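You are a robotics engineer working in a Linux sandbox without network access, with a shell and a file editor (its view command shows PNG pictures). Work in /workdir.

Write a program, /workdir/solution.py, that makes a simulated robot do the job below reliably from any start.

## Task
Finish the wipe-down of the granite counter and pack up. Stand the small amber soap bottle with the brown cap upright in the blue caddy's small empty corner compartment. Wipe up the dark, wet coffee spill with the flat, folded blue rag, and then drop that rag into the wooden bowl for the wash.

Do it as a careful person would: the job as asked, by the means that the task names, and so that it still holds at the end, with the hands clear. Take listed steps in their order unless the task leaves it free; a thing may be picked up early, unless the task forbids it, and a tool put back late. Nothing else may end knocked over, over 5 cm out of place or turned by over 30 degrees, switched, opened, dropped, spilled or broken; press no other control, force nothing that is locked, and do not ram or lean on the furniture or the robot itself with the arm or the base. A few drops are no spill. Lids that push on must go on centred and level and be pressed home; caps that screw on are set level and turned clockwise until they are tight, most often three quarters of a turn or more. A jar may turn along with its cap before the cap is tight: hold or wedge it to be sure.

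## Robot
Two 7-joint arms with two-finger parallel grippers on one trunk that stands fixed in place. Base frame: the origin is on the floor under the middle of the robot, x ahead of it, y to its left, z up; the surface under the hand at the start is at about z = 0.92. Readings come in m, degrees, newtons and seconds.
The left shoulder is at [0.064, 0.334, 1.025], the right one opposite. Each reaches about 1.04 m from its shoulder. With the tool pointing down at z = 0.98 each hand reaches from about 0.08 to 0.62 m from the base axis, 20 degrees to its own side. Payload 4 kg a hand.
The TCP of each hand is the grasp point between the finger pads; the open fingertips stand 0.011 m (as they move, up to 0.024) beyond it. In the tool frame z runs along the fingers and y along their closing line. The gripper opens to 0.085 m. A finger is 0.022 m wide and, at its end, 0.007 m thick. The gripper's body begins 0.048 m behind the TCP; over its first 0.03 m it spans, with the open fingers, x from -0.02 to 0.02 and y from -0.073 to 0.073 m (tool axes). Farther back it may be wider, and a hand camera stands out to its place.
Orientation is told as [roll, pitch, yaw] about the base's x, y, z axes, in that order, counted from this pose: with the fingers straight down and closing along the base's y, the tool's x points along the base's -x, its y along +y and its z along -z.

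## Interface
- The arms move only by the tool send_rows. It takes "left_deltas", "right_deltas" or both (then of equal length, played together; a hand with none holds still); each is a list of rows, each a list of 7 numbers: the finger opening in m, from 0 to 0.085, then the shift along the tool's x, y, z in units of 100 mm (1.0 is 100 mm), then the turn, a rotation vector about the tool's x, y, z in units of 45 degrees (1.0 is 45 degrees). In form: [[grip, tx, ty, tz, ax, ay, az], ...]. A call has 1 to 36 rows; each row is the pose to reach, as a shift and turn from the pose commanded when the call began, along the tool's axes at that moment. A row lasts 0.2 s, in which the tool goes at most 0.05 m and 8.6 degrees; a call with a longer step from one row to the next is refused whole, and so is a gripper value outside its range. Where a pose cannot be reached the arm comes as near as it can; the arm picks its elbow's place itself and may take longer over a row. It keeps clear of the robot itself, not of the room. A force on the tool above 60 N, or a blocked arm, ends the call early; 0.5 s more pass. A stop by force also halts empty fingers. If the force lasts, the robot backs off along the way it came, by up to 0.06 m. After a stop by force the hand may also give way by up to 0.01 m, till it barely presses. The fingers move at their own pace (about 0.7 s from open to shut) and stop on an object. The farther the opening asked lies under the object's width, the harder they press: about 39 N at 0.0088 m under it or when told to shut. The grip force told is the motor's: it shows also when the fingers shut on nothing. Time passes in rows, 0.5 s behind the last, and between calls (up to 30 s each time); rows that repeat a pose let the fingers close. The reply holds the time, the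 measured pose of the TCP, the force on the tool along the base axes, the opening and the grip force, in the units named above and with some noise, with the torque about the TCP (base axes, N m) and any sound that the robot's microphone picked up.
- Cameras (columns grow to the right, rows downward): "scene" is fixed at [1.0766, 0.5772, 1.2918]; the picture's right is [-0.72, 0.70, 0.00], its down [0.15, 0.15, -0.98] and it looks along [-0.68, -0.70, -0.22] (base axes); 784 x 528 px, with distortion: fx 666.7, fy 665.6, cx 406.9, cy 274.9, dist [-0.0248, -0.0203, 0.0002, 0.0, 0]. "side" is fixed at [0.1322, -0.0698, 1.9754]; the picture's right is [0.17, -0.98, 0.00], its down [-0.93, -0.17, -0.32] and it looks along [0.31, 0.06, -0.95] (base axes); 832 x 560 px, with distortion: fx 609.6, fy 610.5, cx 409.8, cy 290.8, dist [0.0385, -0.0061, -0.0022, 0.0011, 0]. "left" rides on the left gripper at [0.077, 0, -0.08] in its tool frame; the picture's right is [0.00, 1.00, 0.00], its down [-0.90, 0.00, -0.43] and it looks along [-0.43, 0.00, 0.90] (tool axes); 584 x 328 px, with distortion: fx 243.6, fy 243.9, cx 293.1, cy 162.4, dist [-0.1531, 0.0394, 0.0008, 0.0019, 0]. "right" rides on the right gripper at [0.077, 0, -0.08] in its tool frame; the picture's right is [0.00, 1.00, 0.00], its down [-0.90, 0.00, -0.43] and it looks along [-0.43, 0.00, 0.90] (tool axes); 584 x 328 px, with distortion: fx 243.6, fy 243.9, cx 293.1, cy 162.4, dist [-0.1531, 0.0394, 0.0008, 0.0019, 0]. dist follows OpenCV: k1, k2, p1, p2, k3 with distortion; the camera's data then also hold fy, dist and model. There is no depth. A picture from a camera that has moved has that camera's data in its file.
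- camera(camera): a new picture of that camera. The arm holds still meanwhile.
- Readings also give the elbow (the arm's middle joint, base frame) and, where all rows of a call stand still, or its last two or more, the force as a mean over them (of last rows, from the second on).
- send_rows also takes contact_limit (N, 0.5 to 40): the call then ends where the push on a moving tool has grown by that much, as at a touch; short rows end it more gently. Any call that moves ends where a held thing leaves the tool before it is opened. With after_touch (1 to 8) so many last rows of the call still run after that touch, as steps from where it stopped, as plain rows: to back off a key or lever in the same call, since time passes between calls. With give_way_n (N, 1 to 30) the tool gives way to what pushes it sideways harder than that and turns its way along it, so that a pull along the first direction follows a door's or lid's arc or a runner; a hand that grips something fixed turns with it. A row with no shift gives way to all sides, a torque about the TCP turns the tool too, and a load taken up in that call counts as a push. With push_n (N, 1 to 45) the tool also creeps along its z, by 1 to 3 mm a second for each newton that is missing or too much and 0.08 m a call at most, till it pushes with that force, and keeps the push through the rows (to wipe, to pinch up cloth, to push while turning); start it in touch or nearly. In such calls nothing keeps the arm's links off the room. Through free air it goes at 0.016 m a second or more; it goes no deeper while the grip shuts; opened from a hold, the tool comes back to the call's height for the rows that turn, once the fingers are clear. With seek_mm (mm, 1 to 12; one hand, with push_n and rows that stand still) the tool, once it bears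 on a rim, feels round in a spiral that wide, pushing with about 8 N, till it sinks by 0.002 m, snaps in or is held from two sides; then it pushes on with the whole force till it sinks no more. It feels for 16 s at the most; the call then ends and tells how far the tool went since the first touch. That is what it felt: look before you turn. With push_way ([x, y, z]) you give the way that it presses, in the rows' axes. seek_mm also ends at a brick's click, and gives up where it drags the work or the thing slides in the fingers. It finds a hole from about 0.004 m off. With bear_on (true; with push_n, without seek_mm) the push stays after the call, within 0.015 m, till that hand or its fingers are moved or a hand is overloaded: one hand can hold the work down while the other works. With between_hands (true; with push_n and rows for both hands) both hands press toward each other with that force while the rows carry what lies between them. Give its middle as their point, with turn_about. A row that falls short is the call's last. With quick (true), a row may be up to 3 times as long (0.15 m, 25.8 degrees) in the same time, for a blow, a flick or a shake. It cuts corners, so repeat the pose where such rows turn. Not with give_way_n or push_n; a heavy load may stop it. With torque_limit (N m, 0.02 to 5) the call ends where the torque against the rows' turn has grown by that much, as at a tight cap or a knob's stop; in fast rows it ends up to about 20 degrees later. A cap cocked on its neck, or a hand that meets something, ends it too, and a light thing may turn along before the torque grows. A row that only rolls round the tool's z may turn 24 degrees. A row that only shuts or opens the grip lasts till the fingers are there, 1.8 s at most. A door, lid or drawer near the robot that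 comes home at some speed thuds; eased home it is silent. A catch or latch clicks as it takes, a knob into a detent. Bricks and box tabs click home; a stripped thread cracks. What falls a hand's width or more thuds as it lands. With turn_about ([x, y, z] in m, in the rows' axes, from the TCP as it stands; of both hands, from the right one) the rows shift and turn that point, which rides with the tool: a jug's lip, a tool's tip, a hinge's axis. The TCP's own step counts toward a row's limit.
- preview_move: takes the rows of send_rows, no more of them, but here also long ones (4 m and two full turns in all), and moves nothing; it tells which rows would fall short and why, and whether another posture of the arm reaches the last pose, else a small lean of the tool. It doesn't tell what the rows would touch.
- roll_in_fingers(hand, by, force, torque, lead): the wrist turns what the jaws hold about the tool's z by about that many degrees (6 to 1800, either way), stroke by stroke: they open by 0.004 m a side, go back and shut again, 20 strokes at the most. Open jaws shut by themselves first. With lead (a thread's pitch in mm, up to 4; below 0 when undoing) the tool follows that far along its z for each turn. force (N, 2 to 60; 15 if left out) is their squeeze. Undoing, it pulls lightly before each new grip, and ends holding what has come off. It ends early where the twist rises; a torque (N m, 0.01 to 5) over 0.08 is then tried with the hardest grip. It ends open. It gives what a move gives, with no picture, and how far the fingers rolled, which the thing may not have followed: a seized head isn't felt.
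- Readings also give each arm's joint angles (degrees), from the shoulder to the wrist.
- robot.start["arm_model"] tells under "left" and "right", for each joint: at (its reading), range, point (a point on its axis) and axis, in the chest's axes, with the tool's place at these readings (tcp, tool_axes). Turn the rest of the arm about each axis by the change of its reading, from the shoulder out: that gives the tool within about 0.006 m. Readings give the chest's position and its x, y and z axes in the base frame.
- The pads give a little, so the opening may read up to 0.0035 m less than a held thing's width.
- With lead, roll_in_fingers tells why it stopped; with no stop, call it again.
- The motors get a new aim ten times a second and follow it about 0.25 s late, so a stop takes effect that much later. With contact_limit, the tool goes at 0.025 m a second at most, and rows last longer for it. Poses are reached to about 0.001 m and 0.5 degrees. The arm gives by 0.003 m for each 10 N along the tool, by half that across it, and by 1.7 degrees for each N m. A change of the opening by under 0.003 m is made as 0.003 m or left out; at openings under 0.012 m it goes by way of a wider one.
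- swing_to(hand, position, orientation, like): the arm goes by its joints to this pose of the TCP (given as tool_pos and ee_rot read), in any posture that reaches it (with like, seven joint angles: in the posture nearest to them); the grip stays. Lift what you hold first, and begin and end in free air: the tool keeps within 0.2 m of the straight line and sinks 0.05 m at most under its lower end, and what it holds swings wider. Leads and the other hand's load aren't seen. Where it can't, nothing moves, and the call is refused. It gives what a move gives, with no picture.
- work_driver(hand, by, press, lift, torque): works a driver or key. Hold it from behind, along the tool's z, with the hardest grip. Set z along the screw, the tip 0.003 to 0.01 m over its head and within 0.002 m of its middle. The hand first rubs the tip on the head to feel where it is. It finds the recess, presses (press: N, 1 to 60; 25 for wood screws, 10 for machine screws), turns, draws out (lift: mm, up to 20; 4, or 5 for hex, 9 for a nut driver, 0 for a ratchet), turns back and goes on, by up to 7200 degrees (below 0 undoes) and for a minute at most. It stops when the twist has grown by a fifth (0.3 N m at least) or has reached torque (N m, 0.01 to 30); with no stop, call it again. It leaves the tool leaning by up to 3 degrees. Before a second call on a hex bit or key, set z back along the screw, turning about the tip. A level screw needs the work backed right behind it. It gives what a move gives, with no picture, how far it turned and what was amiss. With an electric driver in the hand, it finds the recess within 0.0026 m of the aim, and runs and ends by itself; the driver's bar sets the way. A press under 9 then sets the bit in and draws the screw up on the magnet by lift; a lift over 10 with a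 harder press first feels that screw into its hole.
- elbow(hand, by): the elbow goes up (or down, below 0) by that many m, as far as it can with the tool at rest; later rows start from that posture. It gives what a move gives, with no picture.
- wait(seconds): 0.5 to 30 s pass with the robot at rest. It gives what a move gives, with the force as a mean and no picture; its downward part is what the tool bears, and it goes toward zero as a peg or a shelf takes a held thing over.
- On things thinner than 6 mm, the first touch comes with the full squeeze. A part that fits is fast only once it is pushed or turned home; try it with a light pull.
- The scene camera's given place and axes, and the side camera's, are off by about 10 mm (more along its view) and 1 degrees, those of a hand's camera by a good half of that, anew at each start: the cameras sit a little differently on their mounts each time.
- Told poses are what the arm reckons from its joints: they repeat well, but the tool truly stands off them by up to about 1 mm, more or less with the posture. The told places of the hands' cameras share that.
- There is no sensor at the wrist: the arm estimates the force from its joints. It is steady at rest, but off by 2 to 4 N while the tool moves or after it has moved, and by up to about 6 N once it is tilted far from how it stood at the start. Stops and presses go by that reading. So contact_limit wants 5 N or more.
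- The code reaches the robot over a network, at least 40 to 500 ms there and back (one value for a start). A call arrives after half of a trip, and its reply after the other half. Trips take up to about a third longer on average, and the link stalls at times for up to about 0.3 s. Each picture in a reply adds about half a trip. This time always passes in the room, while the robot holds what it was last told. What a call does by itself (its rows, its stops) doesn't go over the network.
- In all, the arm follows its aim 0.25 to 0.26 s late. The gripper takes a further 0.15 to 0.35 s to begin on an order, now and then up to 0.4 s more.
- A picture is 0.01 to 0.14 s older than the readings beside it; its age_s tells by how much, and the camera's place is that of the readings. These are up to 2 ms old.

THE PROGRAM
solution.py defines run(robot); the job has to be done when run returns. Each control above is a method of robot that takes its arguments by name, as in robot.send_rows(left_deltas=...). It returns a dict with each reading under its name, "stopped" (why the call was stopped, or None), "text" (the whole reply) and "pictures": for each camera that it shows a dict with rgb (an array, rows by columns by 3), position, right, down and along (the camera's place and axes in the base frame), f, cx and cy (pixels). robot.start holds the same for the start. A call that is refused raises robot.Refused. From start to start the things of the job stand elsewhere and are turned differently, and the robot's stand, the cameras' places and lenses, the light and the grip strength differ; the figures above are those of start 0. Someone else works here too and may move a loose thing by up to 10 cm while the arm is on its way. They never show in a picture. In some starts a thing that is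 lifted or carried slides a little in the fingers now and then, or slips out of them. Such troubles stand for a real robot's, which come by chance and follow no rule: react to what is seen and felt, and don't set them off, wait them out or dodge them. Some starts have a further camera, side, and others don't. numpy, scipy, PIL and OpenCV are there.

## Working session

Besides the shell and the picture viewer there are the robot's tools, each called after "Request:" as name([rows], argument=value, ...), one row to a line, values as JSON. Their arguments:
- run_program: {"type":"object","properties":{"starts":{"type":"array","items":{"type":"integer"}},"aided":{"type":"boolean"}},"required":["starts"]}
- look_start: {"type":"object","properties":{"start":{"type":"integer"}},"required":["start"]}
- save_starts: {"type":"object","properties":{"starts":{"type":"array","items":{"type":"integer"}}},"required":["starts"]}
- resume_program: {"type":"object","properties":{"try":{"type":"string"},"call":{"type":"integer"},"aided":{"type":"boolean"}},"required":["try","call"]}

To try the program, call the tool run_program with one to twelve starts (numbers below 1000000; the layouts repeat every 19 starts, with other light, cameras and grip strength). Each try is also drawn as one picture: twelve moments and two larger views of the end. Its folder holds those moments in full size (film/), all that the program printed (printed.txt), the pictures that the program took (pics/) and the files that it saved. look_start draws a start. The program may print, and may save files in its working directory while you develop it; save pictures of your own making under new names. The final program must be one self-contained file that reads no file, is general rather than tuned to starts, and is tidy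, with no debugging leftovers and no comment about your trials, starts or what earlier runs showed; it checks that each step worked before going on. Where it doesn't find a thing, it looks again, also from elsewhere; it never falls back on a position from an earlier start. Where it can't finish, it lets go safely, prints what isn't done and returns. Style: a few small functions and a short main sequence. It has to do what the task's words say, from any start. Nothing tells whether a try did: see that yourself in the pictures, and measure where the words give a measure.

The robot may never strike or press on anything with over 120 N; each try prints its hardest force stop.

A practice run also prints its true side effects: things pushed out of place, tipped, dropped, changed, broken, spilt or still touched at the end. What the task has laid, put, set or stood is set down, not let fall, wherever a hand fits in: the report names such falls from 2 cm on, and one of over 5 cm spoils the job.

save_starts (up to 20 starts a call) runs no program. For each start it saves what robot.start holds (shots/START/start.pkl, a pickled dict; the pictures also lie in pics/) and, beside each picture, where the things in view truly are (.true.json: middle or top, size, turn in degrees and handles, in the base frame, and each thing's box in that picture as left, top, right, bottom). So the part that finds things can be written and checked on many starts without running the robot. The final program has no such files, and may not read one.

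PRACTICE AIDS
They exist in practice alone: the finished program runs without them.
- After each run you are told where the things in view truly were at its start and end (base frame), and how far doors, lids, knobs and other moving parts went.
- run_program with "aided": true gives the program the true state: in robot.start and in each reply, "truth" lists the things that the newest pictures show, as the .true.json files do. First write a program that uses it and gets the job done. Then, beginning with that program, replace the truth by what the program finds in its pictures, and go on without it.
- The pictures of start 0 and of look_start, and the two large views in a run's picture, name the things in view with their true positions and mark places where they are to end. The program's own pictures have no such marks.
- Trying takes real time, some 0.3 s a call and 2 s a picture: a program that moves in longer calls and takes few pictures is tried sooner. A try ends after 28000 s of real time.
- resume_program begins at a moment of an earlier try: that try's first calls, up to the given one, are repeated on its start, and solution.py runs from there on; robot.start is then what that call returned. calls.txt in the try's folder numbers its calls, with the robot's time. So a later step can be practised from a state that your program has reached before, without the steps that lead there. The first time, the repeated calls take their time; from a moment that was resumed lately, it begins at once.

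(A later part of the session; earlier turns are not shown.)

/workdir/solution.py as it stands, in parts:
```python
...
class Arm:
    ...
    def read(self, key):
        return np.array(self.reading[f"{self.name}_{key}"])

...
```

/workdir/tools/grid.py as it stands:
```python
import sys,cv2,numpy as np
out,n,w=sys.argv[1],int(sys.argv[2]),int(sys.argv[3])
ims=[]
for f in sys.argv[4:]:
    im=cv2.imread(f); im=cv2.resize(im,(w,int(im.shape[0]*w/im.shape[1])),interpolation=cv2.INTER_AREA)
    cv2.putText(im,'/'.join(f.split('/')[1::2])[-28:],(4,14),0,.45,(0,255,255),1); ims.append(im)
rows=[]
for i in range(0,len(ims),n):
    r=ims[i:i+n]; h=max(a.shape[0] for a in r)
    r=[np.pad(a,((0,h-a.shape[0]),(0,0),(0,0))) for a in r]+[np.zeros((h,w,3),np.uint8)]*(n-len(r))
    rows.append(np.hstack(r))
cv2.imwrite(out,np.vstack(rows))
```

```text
truly, at the start (base frame, m): soap bottle middle [0.902, 0.196, 0.99], turned 12.0 degrees; microfibre rag middle [0.798, 0.034, 0.929], its own corners [[0.805, -0.03, 0.942], [0.736, -0.004, 0.935], [0.734, -0.004, 0.931], [0.807, -0.028, 0.938]], 20% lying open; wooden bowl middle [0.868, -0.281, 0.946], turned 10.0 degrees; window spray nozzle middle [0.496, 0.314, 1.166], turned to -0.0 degrees (shut -90.0, open 0.0); window spray trigger middle [0.511, 0.315, 1.137], turned to -0.0 degrees (shut 0.0, open 17.0); window spray head middle [0.54, 0.317, 1.061], turned 4.0 degrees; degreaser spray nozzle middle [0.616, 0.275, 1.166], turned to -90.0 degrees (shut -90.0, open 0.0); microfibre rag middle [0.453, -0.232, 0.927], its own corners [[0.521, -0.201, 0.933], [0.512, -0.174, 0.929], [0.519, -0.174, 0.923], [0.517, -0.188, 0.935]], 26% lying open; degreaser spray trigger middle [0.619, 0.287, 1.139], turned to -0.0 degrees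 (shut 0.0, open 17.0); degreaser spray head middle [0.624, 0.308, 1.058], turned 76.0 degrees; used dryer sheet middle [0.485, 0.061, 0.925], its own corners [[0.453, -0.053, 0.933], [0.544, -0.035, 0.92], [0.506, 0.143, 0.955], [0.525, 0.133, 0.932]], 62% lying open; window spray bottle middle [0.548, 0.318, 1.032], turned 4.0 degrees; refill spray nozzle middle [0.666, 0.294, 1.195], turned to -0.0 degrees (shut -90.0, open 0.0); box flap middle [0.656, 0.228, 1.056], turned to -0.0 degrees (shut 0.0, open 170.0); refill spray trigger middle [0.678, 0.295, 1.167], turned to -0.0 degrees (shut 0.0, open 17.0); refill spray head middle [0.701, 0.296, 1.121], turned 4.0 degrees
truly, at the end (base frame, m): soap bottle middle [0.531, 0.215, 0.994], turned 10.0 degrees; small caddy well top [0.534, 0.213, 0.924], turned -6.0 degrees; microfibre rag middle [0.864, -0.281, 0.941], its own corners [[0.817, -0.328, 0.96], [0.796, -0.269, 0.948], [0.799, -0.264, 0.944], [0.829, -0.333, 0.945]], 16% lying open; wooden bowl middle [0.868, -0.281, 0.946], turned 10.0 degrees; window spray nozzle middle [0.496, 0.314, 1.166], turned to -0.0 degrees (shut -90.0, open 0.0); window spray trigger middle [0.511, 0.315, 1.137], turned to -0.0 degrees (shut 0.0, open 17.0); window spray head middle [0.54, 0.317, 1.061], turned 4.0 degrees; degreaser spray nozzle middle [0.616, 0.275, 1.166], turned to -90.0 degrees (shut -90.0, open 0.0); degreaser spray head middle [0.624, 0.308, 1.058], turned 76.0 degrees; degreaser spray trigger middle [0.619, 0.287, 1.139], turned to -0.0 degrees (shut 0.0, open 17.0); refill spray nozzle middle [0.666, 0.294, 1.195], turned to -0.0 degrees (shut -90.0, open 0.0); flip lid middle [0.531, 0.215, 1.071], turned to -0.0 degrees (shut 0.0, open 150.0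); refill spray trigger middle [0.678, 0.295, 1.167], turned to -0.0 degrees (shut 0.0, open 17.0); cap middle [0.531, 0.215, 1.059], turned 10.0 degrees; window spray bottle middle [0.548, 0.318, 1.032], turned 4.0 degrees; refill spray head middle [0.701, 0.296, 1.121], turned 4.0 degrees
truly, parts that move: window spray nozzle turns from -90 (shut) to 0 (open) degrees: -0 at the start, -0 to -0 on the way, -0 at the end; window spray trigger turns from 0 (shut) to 17 (open) degrees: -0 at the start, -0 to -0 on the way, -0 at the end; degreaser spray nozzle turns from -90 (shut) to 0 (open) degrees: -90 at the start, -90 to -90 on the way, -90 at the end; degreaser spray trigger turns from 0 (shut) to 17 (open) degrees: -0 at the start, -0 to -0 on the way, -0 at the end; refill spray nozzle turns from -90 (shut) to 0 (open) degrees: -0 at the start, -0 to -0 on the way, -0 at the end; box flap turns from 0 (shut) to 170 (open) degrees: -0 at the start, -0 to -0 on the way, -0 at the end; refill spray trigger turns from 0 (shut) to 17 (open) degrees: -0 at the start, -0 to -0 on the way, -0 at the end; surface spray nozzle turns from -90 (shut) to 0 (open) degrees: -0 at the start, -0 to -0 on the way, -0 at the end
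Trouble: no clear way
Done.

start 19013: the program ran to its end; ended at 216 s after 98 calls; force stops 0; side effects: none; picture: runs/025_start19013/film.png
truly, at the start (base frame, m): soap bottle middle [0.436, -0.288, 0.99], turned -30.0 degrees; small caddy well top [0.766, -0.213, 0.924], turned 174.0 degrees; microfibre rag middle [0.502, -0.034, 0.929], its own corners [[0.495, 0.03, 0.942], [0.564, 0.004, 0.935], [0.566, 0.004, 0.931], [0.493, 0.028, 0.938]], 20% lying open; wooden bowl middle [0.476, 0.215, 0.946], turned 74.0 degrees; flip lid middle [0.436, -0.288, 1.067], turned to -0.0 degrees (shut 0.0, open 150.0); cap middle [0.436, -0.288, 1.055], turned -30.0 degrees; surface spray head middle [0.488, -0.193, 1.039], turned -66.0 degrees; surface spray nozzle middle [0.473, -0.161, 1.131], turned to -0.0 degrees (shut -90.0, open 0.0); surface spray trigger middle [0.479, -0.172, 1.103], turned to -0.0 degrees (shut 0.0, open 17.0); surface spray bottle middle [0.49, -0.198, 1.011], turned -66.0 degrees; refill spray head middle [0.599, -0.296, 1.121], turned -176.0 degrees; refill spray bottle middle [0.594, -0.297, 1.094], turned -176.0 degrees; refill spray trigger middle [0.622, -0.295, 1.167], turned to -0.0 degrees (shut 0.0, open 17.0); refill spray nozzle middle [0.634, -0.294, 1.195], turned to -0.0 degrees (shut -90.0, open 0.0); box flap middle [0.644, -0.228, 1.056], turned to -0.0 degrees (shut 0.0, open 170.0); baking soda can middle [0.6, -0.299, 0.973], turned 170.0 degrees
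truly, at the end (base frame, m): soap bottle middle [0.764, -0.214, 0.994], turned -114.0 degrees; microfibre rag middle [0.467, 0.219, 0.945], its own corners [[0.529, 0.243, 0.929], [0.533, 0.181, 0.948], [0.532, 0.182, 0.941], [0.516, 0.25, 0.927]], 15% lying open; wooden bowl middle [0.476, 0.215, 0.946], turned 74.0 degrees; refill spray head middle [0.599, -0.296, 1.121], turned -176.0 degrees; refill spray nozzle middle [0.634, -0.294, 1.195], turned to -0.0 degrees (shut -90.0, open 0.0); refill spray trigger middle [0.622, -0.295, 1.167], turned to -0.0 degrees (shut 0.0, open 17.0); surface spray head middle [0.488, -0.193, 1.039], turned -66.0 degrees; surface spray nozzle middle [0.473, -0.161, 1.131], turned to -0.0 degrees (shut -90.0, open 0.0); surface spray trigger middle [0.479, -0.172, 1.103], turned to -0.0 degrees (shut 0.0, open 17.0); refill spray bottle middle [0.594, -0.297, 1.094], turned -176.0 degrees; degreaser spray head middle [0.676, -0.308, 1.058], turned -104.0 degrees; degreaser spray nozzle middle [0.684, -0.275, 1.166], turned to -90.0 degrees (shut -90.0, open 0.0); degreaser spray trigger middle [0.681, -0.287, 1.139], turned to -0.0 degrees (shut 0.0, open 17.0); surface spray bottle middle [0.49, -0.198, 1.011], turned -66.0 degrees; mirror plate middle [0.325, 0.56, 0.924], turned -180.0 degrees; box flap middle [0.644, -0.228, 1.056], turned to -0.0 degrees (shut 0.0, open 170.0)
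truly, parts that move: flip lid turns from 0 (shut) to 150 (open) degrees: -0 at the start, -0 to 0.2 on the way, -0 at the end; surface spray nozzle turns from -90 (shut) to 0 (open) degrees: -0 at the start, -0 to -0 on the way, -0 at the end; surface spray trigger turns from 0 (shut) to 17 (open) degrees: -0 at the start, -0 to -0 on the way, -0 at the end; refill spray trigger turns from 0 (shut) to 17 (open) degrees: -0 at the start, -0 to -0 on the way, -0 at the end; refill spray nozzle turns from -90 (shut) to 0 (open) degrees: -0 at the start, -0 to -0 on the way, -0 at the end; box flap turns from 0 (shut) to 170 (open) degrees: -0 at the start, -0 to -0 on the way, -0 at the end; degreaser spray nozzle turns from -90 (shut) to 0 (open) degrees: -90 at the start, -90 to -90 on the way, -90 at the end; degreaser spray trigger turns from 0 (shut) to 17 (open) degrees: -0 at the start, -0 to -0 on the way, -0 at the end
Done.

start 95002: the program ran to its end; ended at 220 s after 99 calls; force stops 0; side effects: none; picture: runs/025_start95002/film.png
truly, at the start (base frame, m): soap bottle middle [0.581, 0.073, 0.99], turned -45.0 degrees; small caddy well top [0.534, 0.213, 0.924], turned -6.0 degrees; microfibre rag middle [0.798, 0.034, 0.929], its own corners [[0.805, -0.03, 0.942], [0.736, -0.004, 0.935], [0.734, -0.004, 0.931], [0.807, -0.028, 0.938]], 20% lying open; wooden bowl middle [0.682, -0.22, 0.946], turned -24.0 degrees; window spray nozzle middle [0.496, 0.314, 1.166], turned to -0.0 degrees (shut -90.0, open 0.0); window spray trigger middle [0.511, 0.315, 1.137], turned to -0.0 degrees (shut 0.0, open 17.0); window spray head middle [0.54, 0.317, 1.061], turned 4.0 degrees; microfibre rag middle [0.453, -0.232, 0.927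], its own corners [[0.521, -0.201, 0.933], [0.512, -0.174, 0.929], [0.519, -0.174, 0.923], [0.517, -0.188, 0.935]], 26% lying open; degreaser spray nozzle middle [0.616, 0.275, 1.166], turned to -90.0 degrees (shut -90.0, open 0.0); flip lid middle [0.581, 0.073, 1.067], turned to -0.0 degrees (shut 0.0, open 150.0); cap middle [0.581, 0.073, 1.055], turned -45.0 degrees; degreaser spray trigger middle [0.619, 0.287, 1.139], turned to -0.0 degrees (shut 0.0, open 17.0); degreaser spray head middle [0.624, 0.308, 1.058], turned 76.0 degrees; window spray bottle middle [0.548, 0.318, 1.032], turned 4.0 degrees; used dryer sheet middle [0.485, 0.061, 0.925], its own corners [[0.453, -0.053, 0.933], [0.544, -0.035, 0.92], [0.506, 0.143, 0.955], [0.525, 0.133, 0.932]], 62% lying open; refill spray nozzle middle [0.666, 0.294, 1.195], turned to -0.0 degrees (shut -90.0, open 0.0)
truly, at the end (base frame, m): soap bottle middle [0.536, 0.203, 0.994], turned -90.0 degrees; small caddy well top [0.534, 0.213, 0.924], turned -6.0 degrees; microfibre rag middle [0.691, -0.221, 0.945], its own corners [[0.669, -0.282, 0.928], [0.617, -0.242, 0.949], [0.618, -0.238, 0.939], [0.678, -0.255, 0.927]], 15% lying open; wooden bowl middle [0.682, -0.22, 0.946], turned -24.0 degrees; window spray nozzle middle [0.496, 0.314, 1.166], turned to -0.0 degrees (shut -90.0, open 0.0); window spray trigger middle [0.511, 0.315, 1.137], turned to -0.0 degrees (shut 0.0, open 17.0); window spray head middle [0.54, 0.317, 1.061], turned 4.0 degrees; degreaser spray nozzle middle [0.616, 0.275, 1.166], turned to -90.0 degrees (shut -90.0, open 0.0); degreaser spray head middle [0.624, 0.308, 1.058], turned 76.0 degrees; degreaser spray trigger middle [0.619, 0.287, 1.139], turned to -0.0 degrees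 (shut 0.0, open 17.0); refill spray nozzle middle [0.666, 0.294, 1.195], turned to -0.0 degrees (shut -90.0, open 0.0); refill spray trigger middle [0.678, 0.295, 1.167], turned to -0.0 degrees (shut 0.0, open 17.0); flip lid middle [0.536, 0.203, 1.071], turned to 0.0 degrees (shut 0.0, open 150.0); window spray bottle middle [0.548, 0.318, 1.032], turned 4.0 degrees; cap middle [0.536, 0.203, 1.059], turned -90.0 degrees; refill spray head middle [0.701, 0.296, 1.121], turned 4.0 degrees
truly, parts that move: window spray nozzle turns from -90 (shut) to 0 (open) degrees: -0 at the start, -0 to -0 on the way, -0 at the end; window spray trigger turns from 0 (shut) to 17 (open) degrees: -0 at the start, -0 to -0 on the way, -0 at the end; degreaser spray nozzle turns from -90 (shut) to 0 (open) degrees: -90 at the start, -90 to -90 on the way, -90 at the end; flip lid turns from 0 (shut) to 150 (open) degrees: -0 at the start, -0 to 0.1 on the way, 0 at the end; degreaser spray trigger turns from 0 (shut) to 17 (open) degrees: -0 at the start, -0 to -0 on the way, -0 at the end; refill spray nozzle turns from -90 (shut) to 0 (open) degrees: -0 at the start, -0 to -0 on the way, -0 at the end; refill spray trigger turns from 0 (shut) to 17 (open) degrees: -0 at the start, -0 to -0 on the way, -0 at the end; box flap turns from 0 (shut) to 170 (open) degrees: -0 at the start, -0 to -0 on the way, -0 at the end
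Done.

start 380001: the program ran to its end; ended at 227 s after 97 calls; force stops 0; side effects: none; picture: runs/025_start380001/film.png
truly, at the start (base frame, m): soap bottle middle [0.399, -0.175, 0.99], turned 84.0 degrees; small caddy well top [0.766, -0.213, 0.924], turned 174.0 degrees; microfibre rag middle [0.502, -0.034, 0.929], its own corners [[0.495, 0.03, 0.942], [0.564, 0.004, 0.935], [0.566, 0.004, 0.931], [0.493, 0.028, 0.938]], 20% lying open; wooden bowl middle [0.566, 0.304, 0.946], turned 94.0 degrees; flip lid middle [0.399, -0.175, 1.067], turned to -0.0 degrees (shut 0.0, open 150.0); cap middle [0.399, -0.175, 1.055], turned 84.0 degrees; surface spray nozzle middle [0.473, -0.161, 1.131], turned to -0.0 degrees (shut -90.0, open 0.0); surface spray trigger middle [0.478, -0.173, 1.103], turned to -0.0 degrees (shut 0.0, open 17.0); surface spray head middle [0.488, -0.193, 1.039], turned -66.0 degrees; surface spray bottle middle [0.49, -0.198, 1.011], turned -66.0 degrees; refill spray head middle [0.599, -0.297, 1.121], turned -176.0 degrees; refill spray bottle middle [0.594, -0.297, 1.094], turned -176.0 degrees; refill spray trigger middle [0.621, -0.295, 1.167], turned to -0.0 degrees (shut 0.0, open 17.0); refill spray nozzle middle [0.634, -0.294, 1.195], turned to -0.0 degrees (shut -90.0, open 0.0); box flap middle [0.644, -0.228, 1.056], turned to -0.0 degrees (shut 0.0, open 170.0); baking soda can middle [0.6, -0.299, 0.973], turned 170.0 degrees
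truly, at the end (base frame, m): soap bottle middle [0.764, -0.213, 0.994], turned 43.0 degrees; microfibre rag middle [0.558, 0.304, 0.944], its own corners [[0.616, 0.334, 0.931], [0.626, 0.273, 0.952], [0.625, 0.272, 0.947], [0.603, 0.338, 0.927]], 15% lying open; wooden bowl middle [0.566, 0.304, 0.946], turned 94.0 degrees; refill spray head middle [0.599, -0.297, 1.121], turned -176.0 degrees; refill spray nozzle middle [0.634, -0.294, 1.195], turned to -0.0 degrees (shut -90.0, open 0.0); refill spray trigger middle [0.621, -0.295, 1.167], turned to -0.0 degrees (shut 0.0, open 17.0); surface spray head middle [0.488, -0.193, 1.039], turned -66.0 degrees; surface spray nozzle middle [0.473, -0.161, 1.131], turned to -0.0 degrees (shut -90.0, open 0.0); surface spray trigger middle [0.478, -0.173, 1.103], turned to -0.0 degrees (shut 0.0, open 17.0); refill spray bottle middle [0.594, -0.297, 1.094], turned -176.0 degrees; degreaser spray head middle [0.676, -0.308, 1.058], turned -104.0 degrees; degreaser spray nozzle middle [0.684, -0.275, 1.166], turned to -90.0 degrees (shut -90.0, open 0.0); degreaser spray trigger middle [0.681, -0.287, 1.139], turned to -0.0 degrees (shut 0.0, open 17.0); surface spray bottle middle [0.49, -0.198, 1.011], turned -66.0 degrees; mirror plate middle [0.325, 0.56, 0.924], turned 180.0 degrees; box flap middle [0.644, -0.228, 1.056], turned to -0.0 degrees (shut 0.0, open 170.0)
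truly, parts that move: flip lid turns from 0 (shut) to 150 (open) degrees: -0 at the start, -0 to 0.1 on the way, -0 at the end; surface spray nozzle turns from -90 (shut) to 0 (open) degrees: -0 at the start, -0 to -0 on the way, -0 at the end; surface spray trigger turns from 0 (shut) to 17 (open) degrees: -0 at the start, -0 to -0 on the way, -0 at the end; refill spray trigger turns from 0 (shut) to 17 (open) degrees: -0 at the start, -0 to -0 on the way, -0 at the end; refill spray nozzle turns from -90 (shut) to 0 (open) degrees: -0 at the start, -0 to -0 on the way, -0 at the end; box flap turns from 0 (shut) to 170 (open) degrees: -0 at the start, -0 to -0 on the way, -0 at the end; degreaser spray nozzle turns from -90 (shut) to 0 (open) degrees: -90 at the start, -90 to -90 on the way, -90 at the end; degreaser spray trigger turns from 0 (shut) to 17 (open) degrees: -0 at the start, -0 to -0 on the way, -0 at the end
Done.
```

```bash
cd /workdir; python3 tools/spill.py 23 25; cmp solution.py tools/final_v6.py && echo same; grep -n wait runs/025_start2124/calls.txt; python3 tools/grid.py out/g.png 4 300 $(ls runs/025_start2124/film/* | sed -n 1,12p)
```

```text
same
30:30 85.4 s wait
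58:58 154.4 s wait
```

View /workdir/out/spill.png

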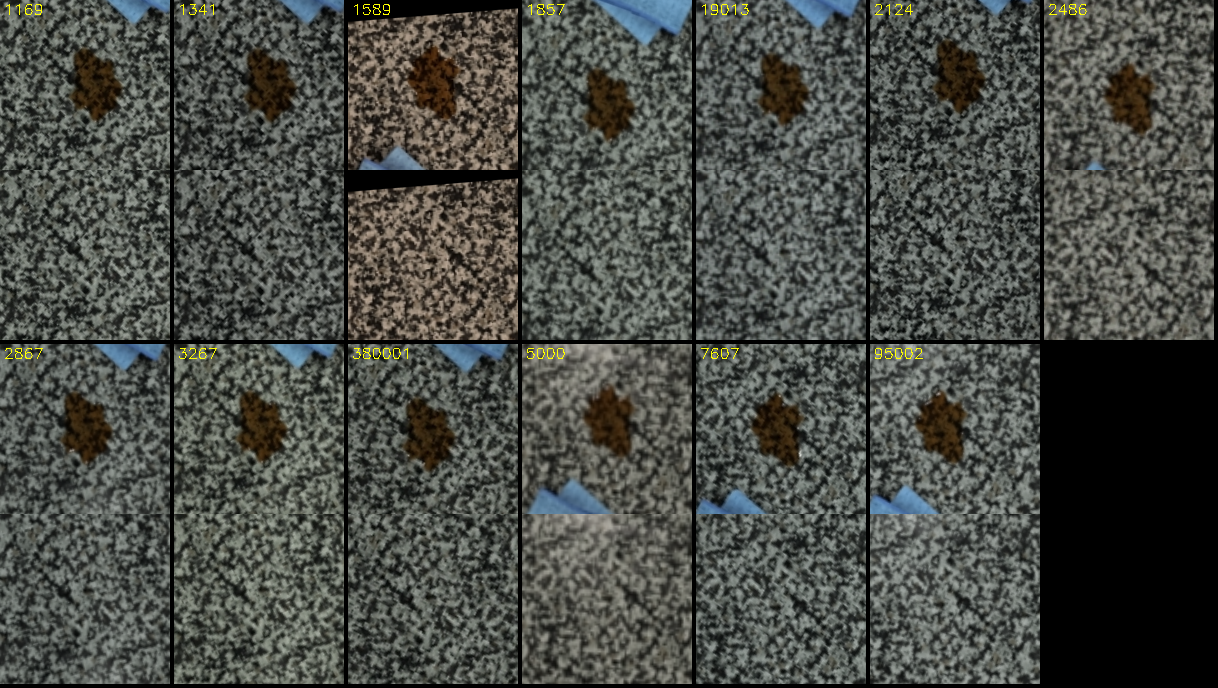

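View /workdir/out/g.png

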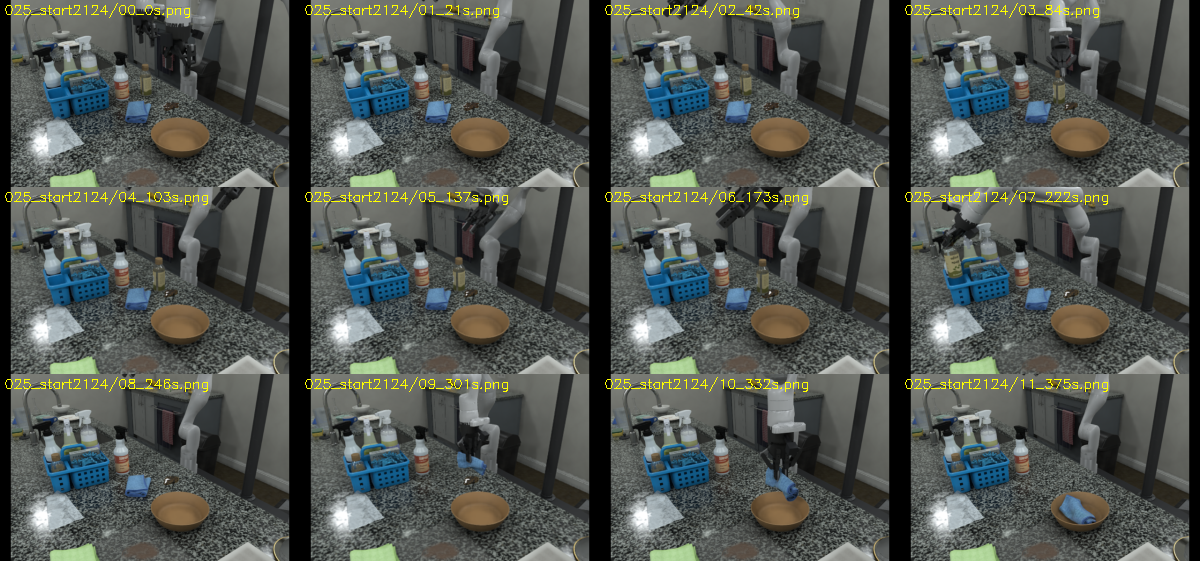

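```bash
cd /workdir && cmp solution.py tools/final_v6.py && echo same && python3 -c "import ast;ast.parse(open('solution.py').read());print('parses')" && wc -l solution.py && grep -nE "open\(|truth|pickle|imwrite|\.save\(|np\.load" solution.py || true
```

```text
same
parses
854 solution.py
```

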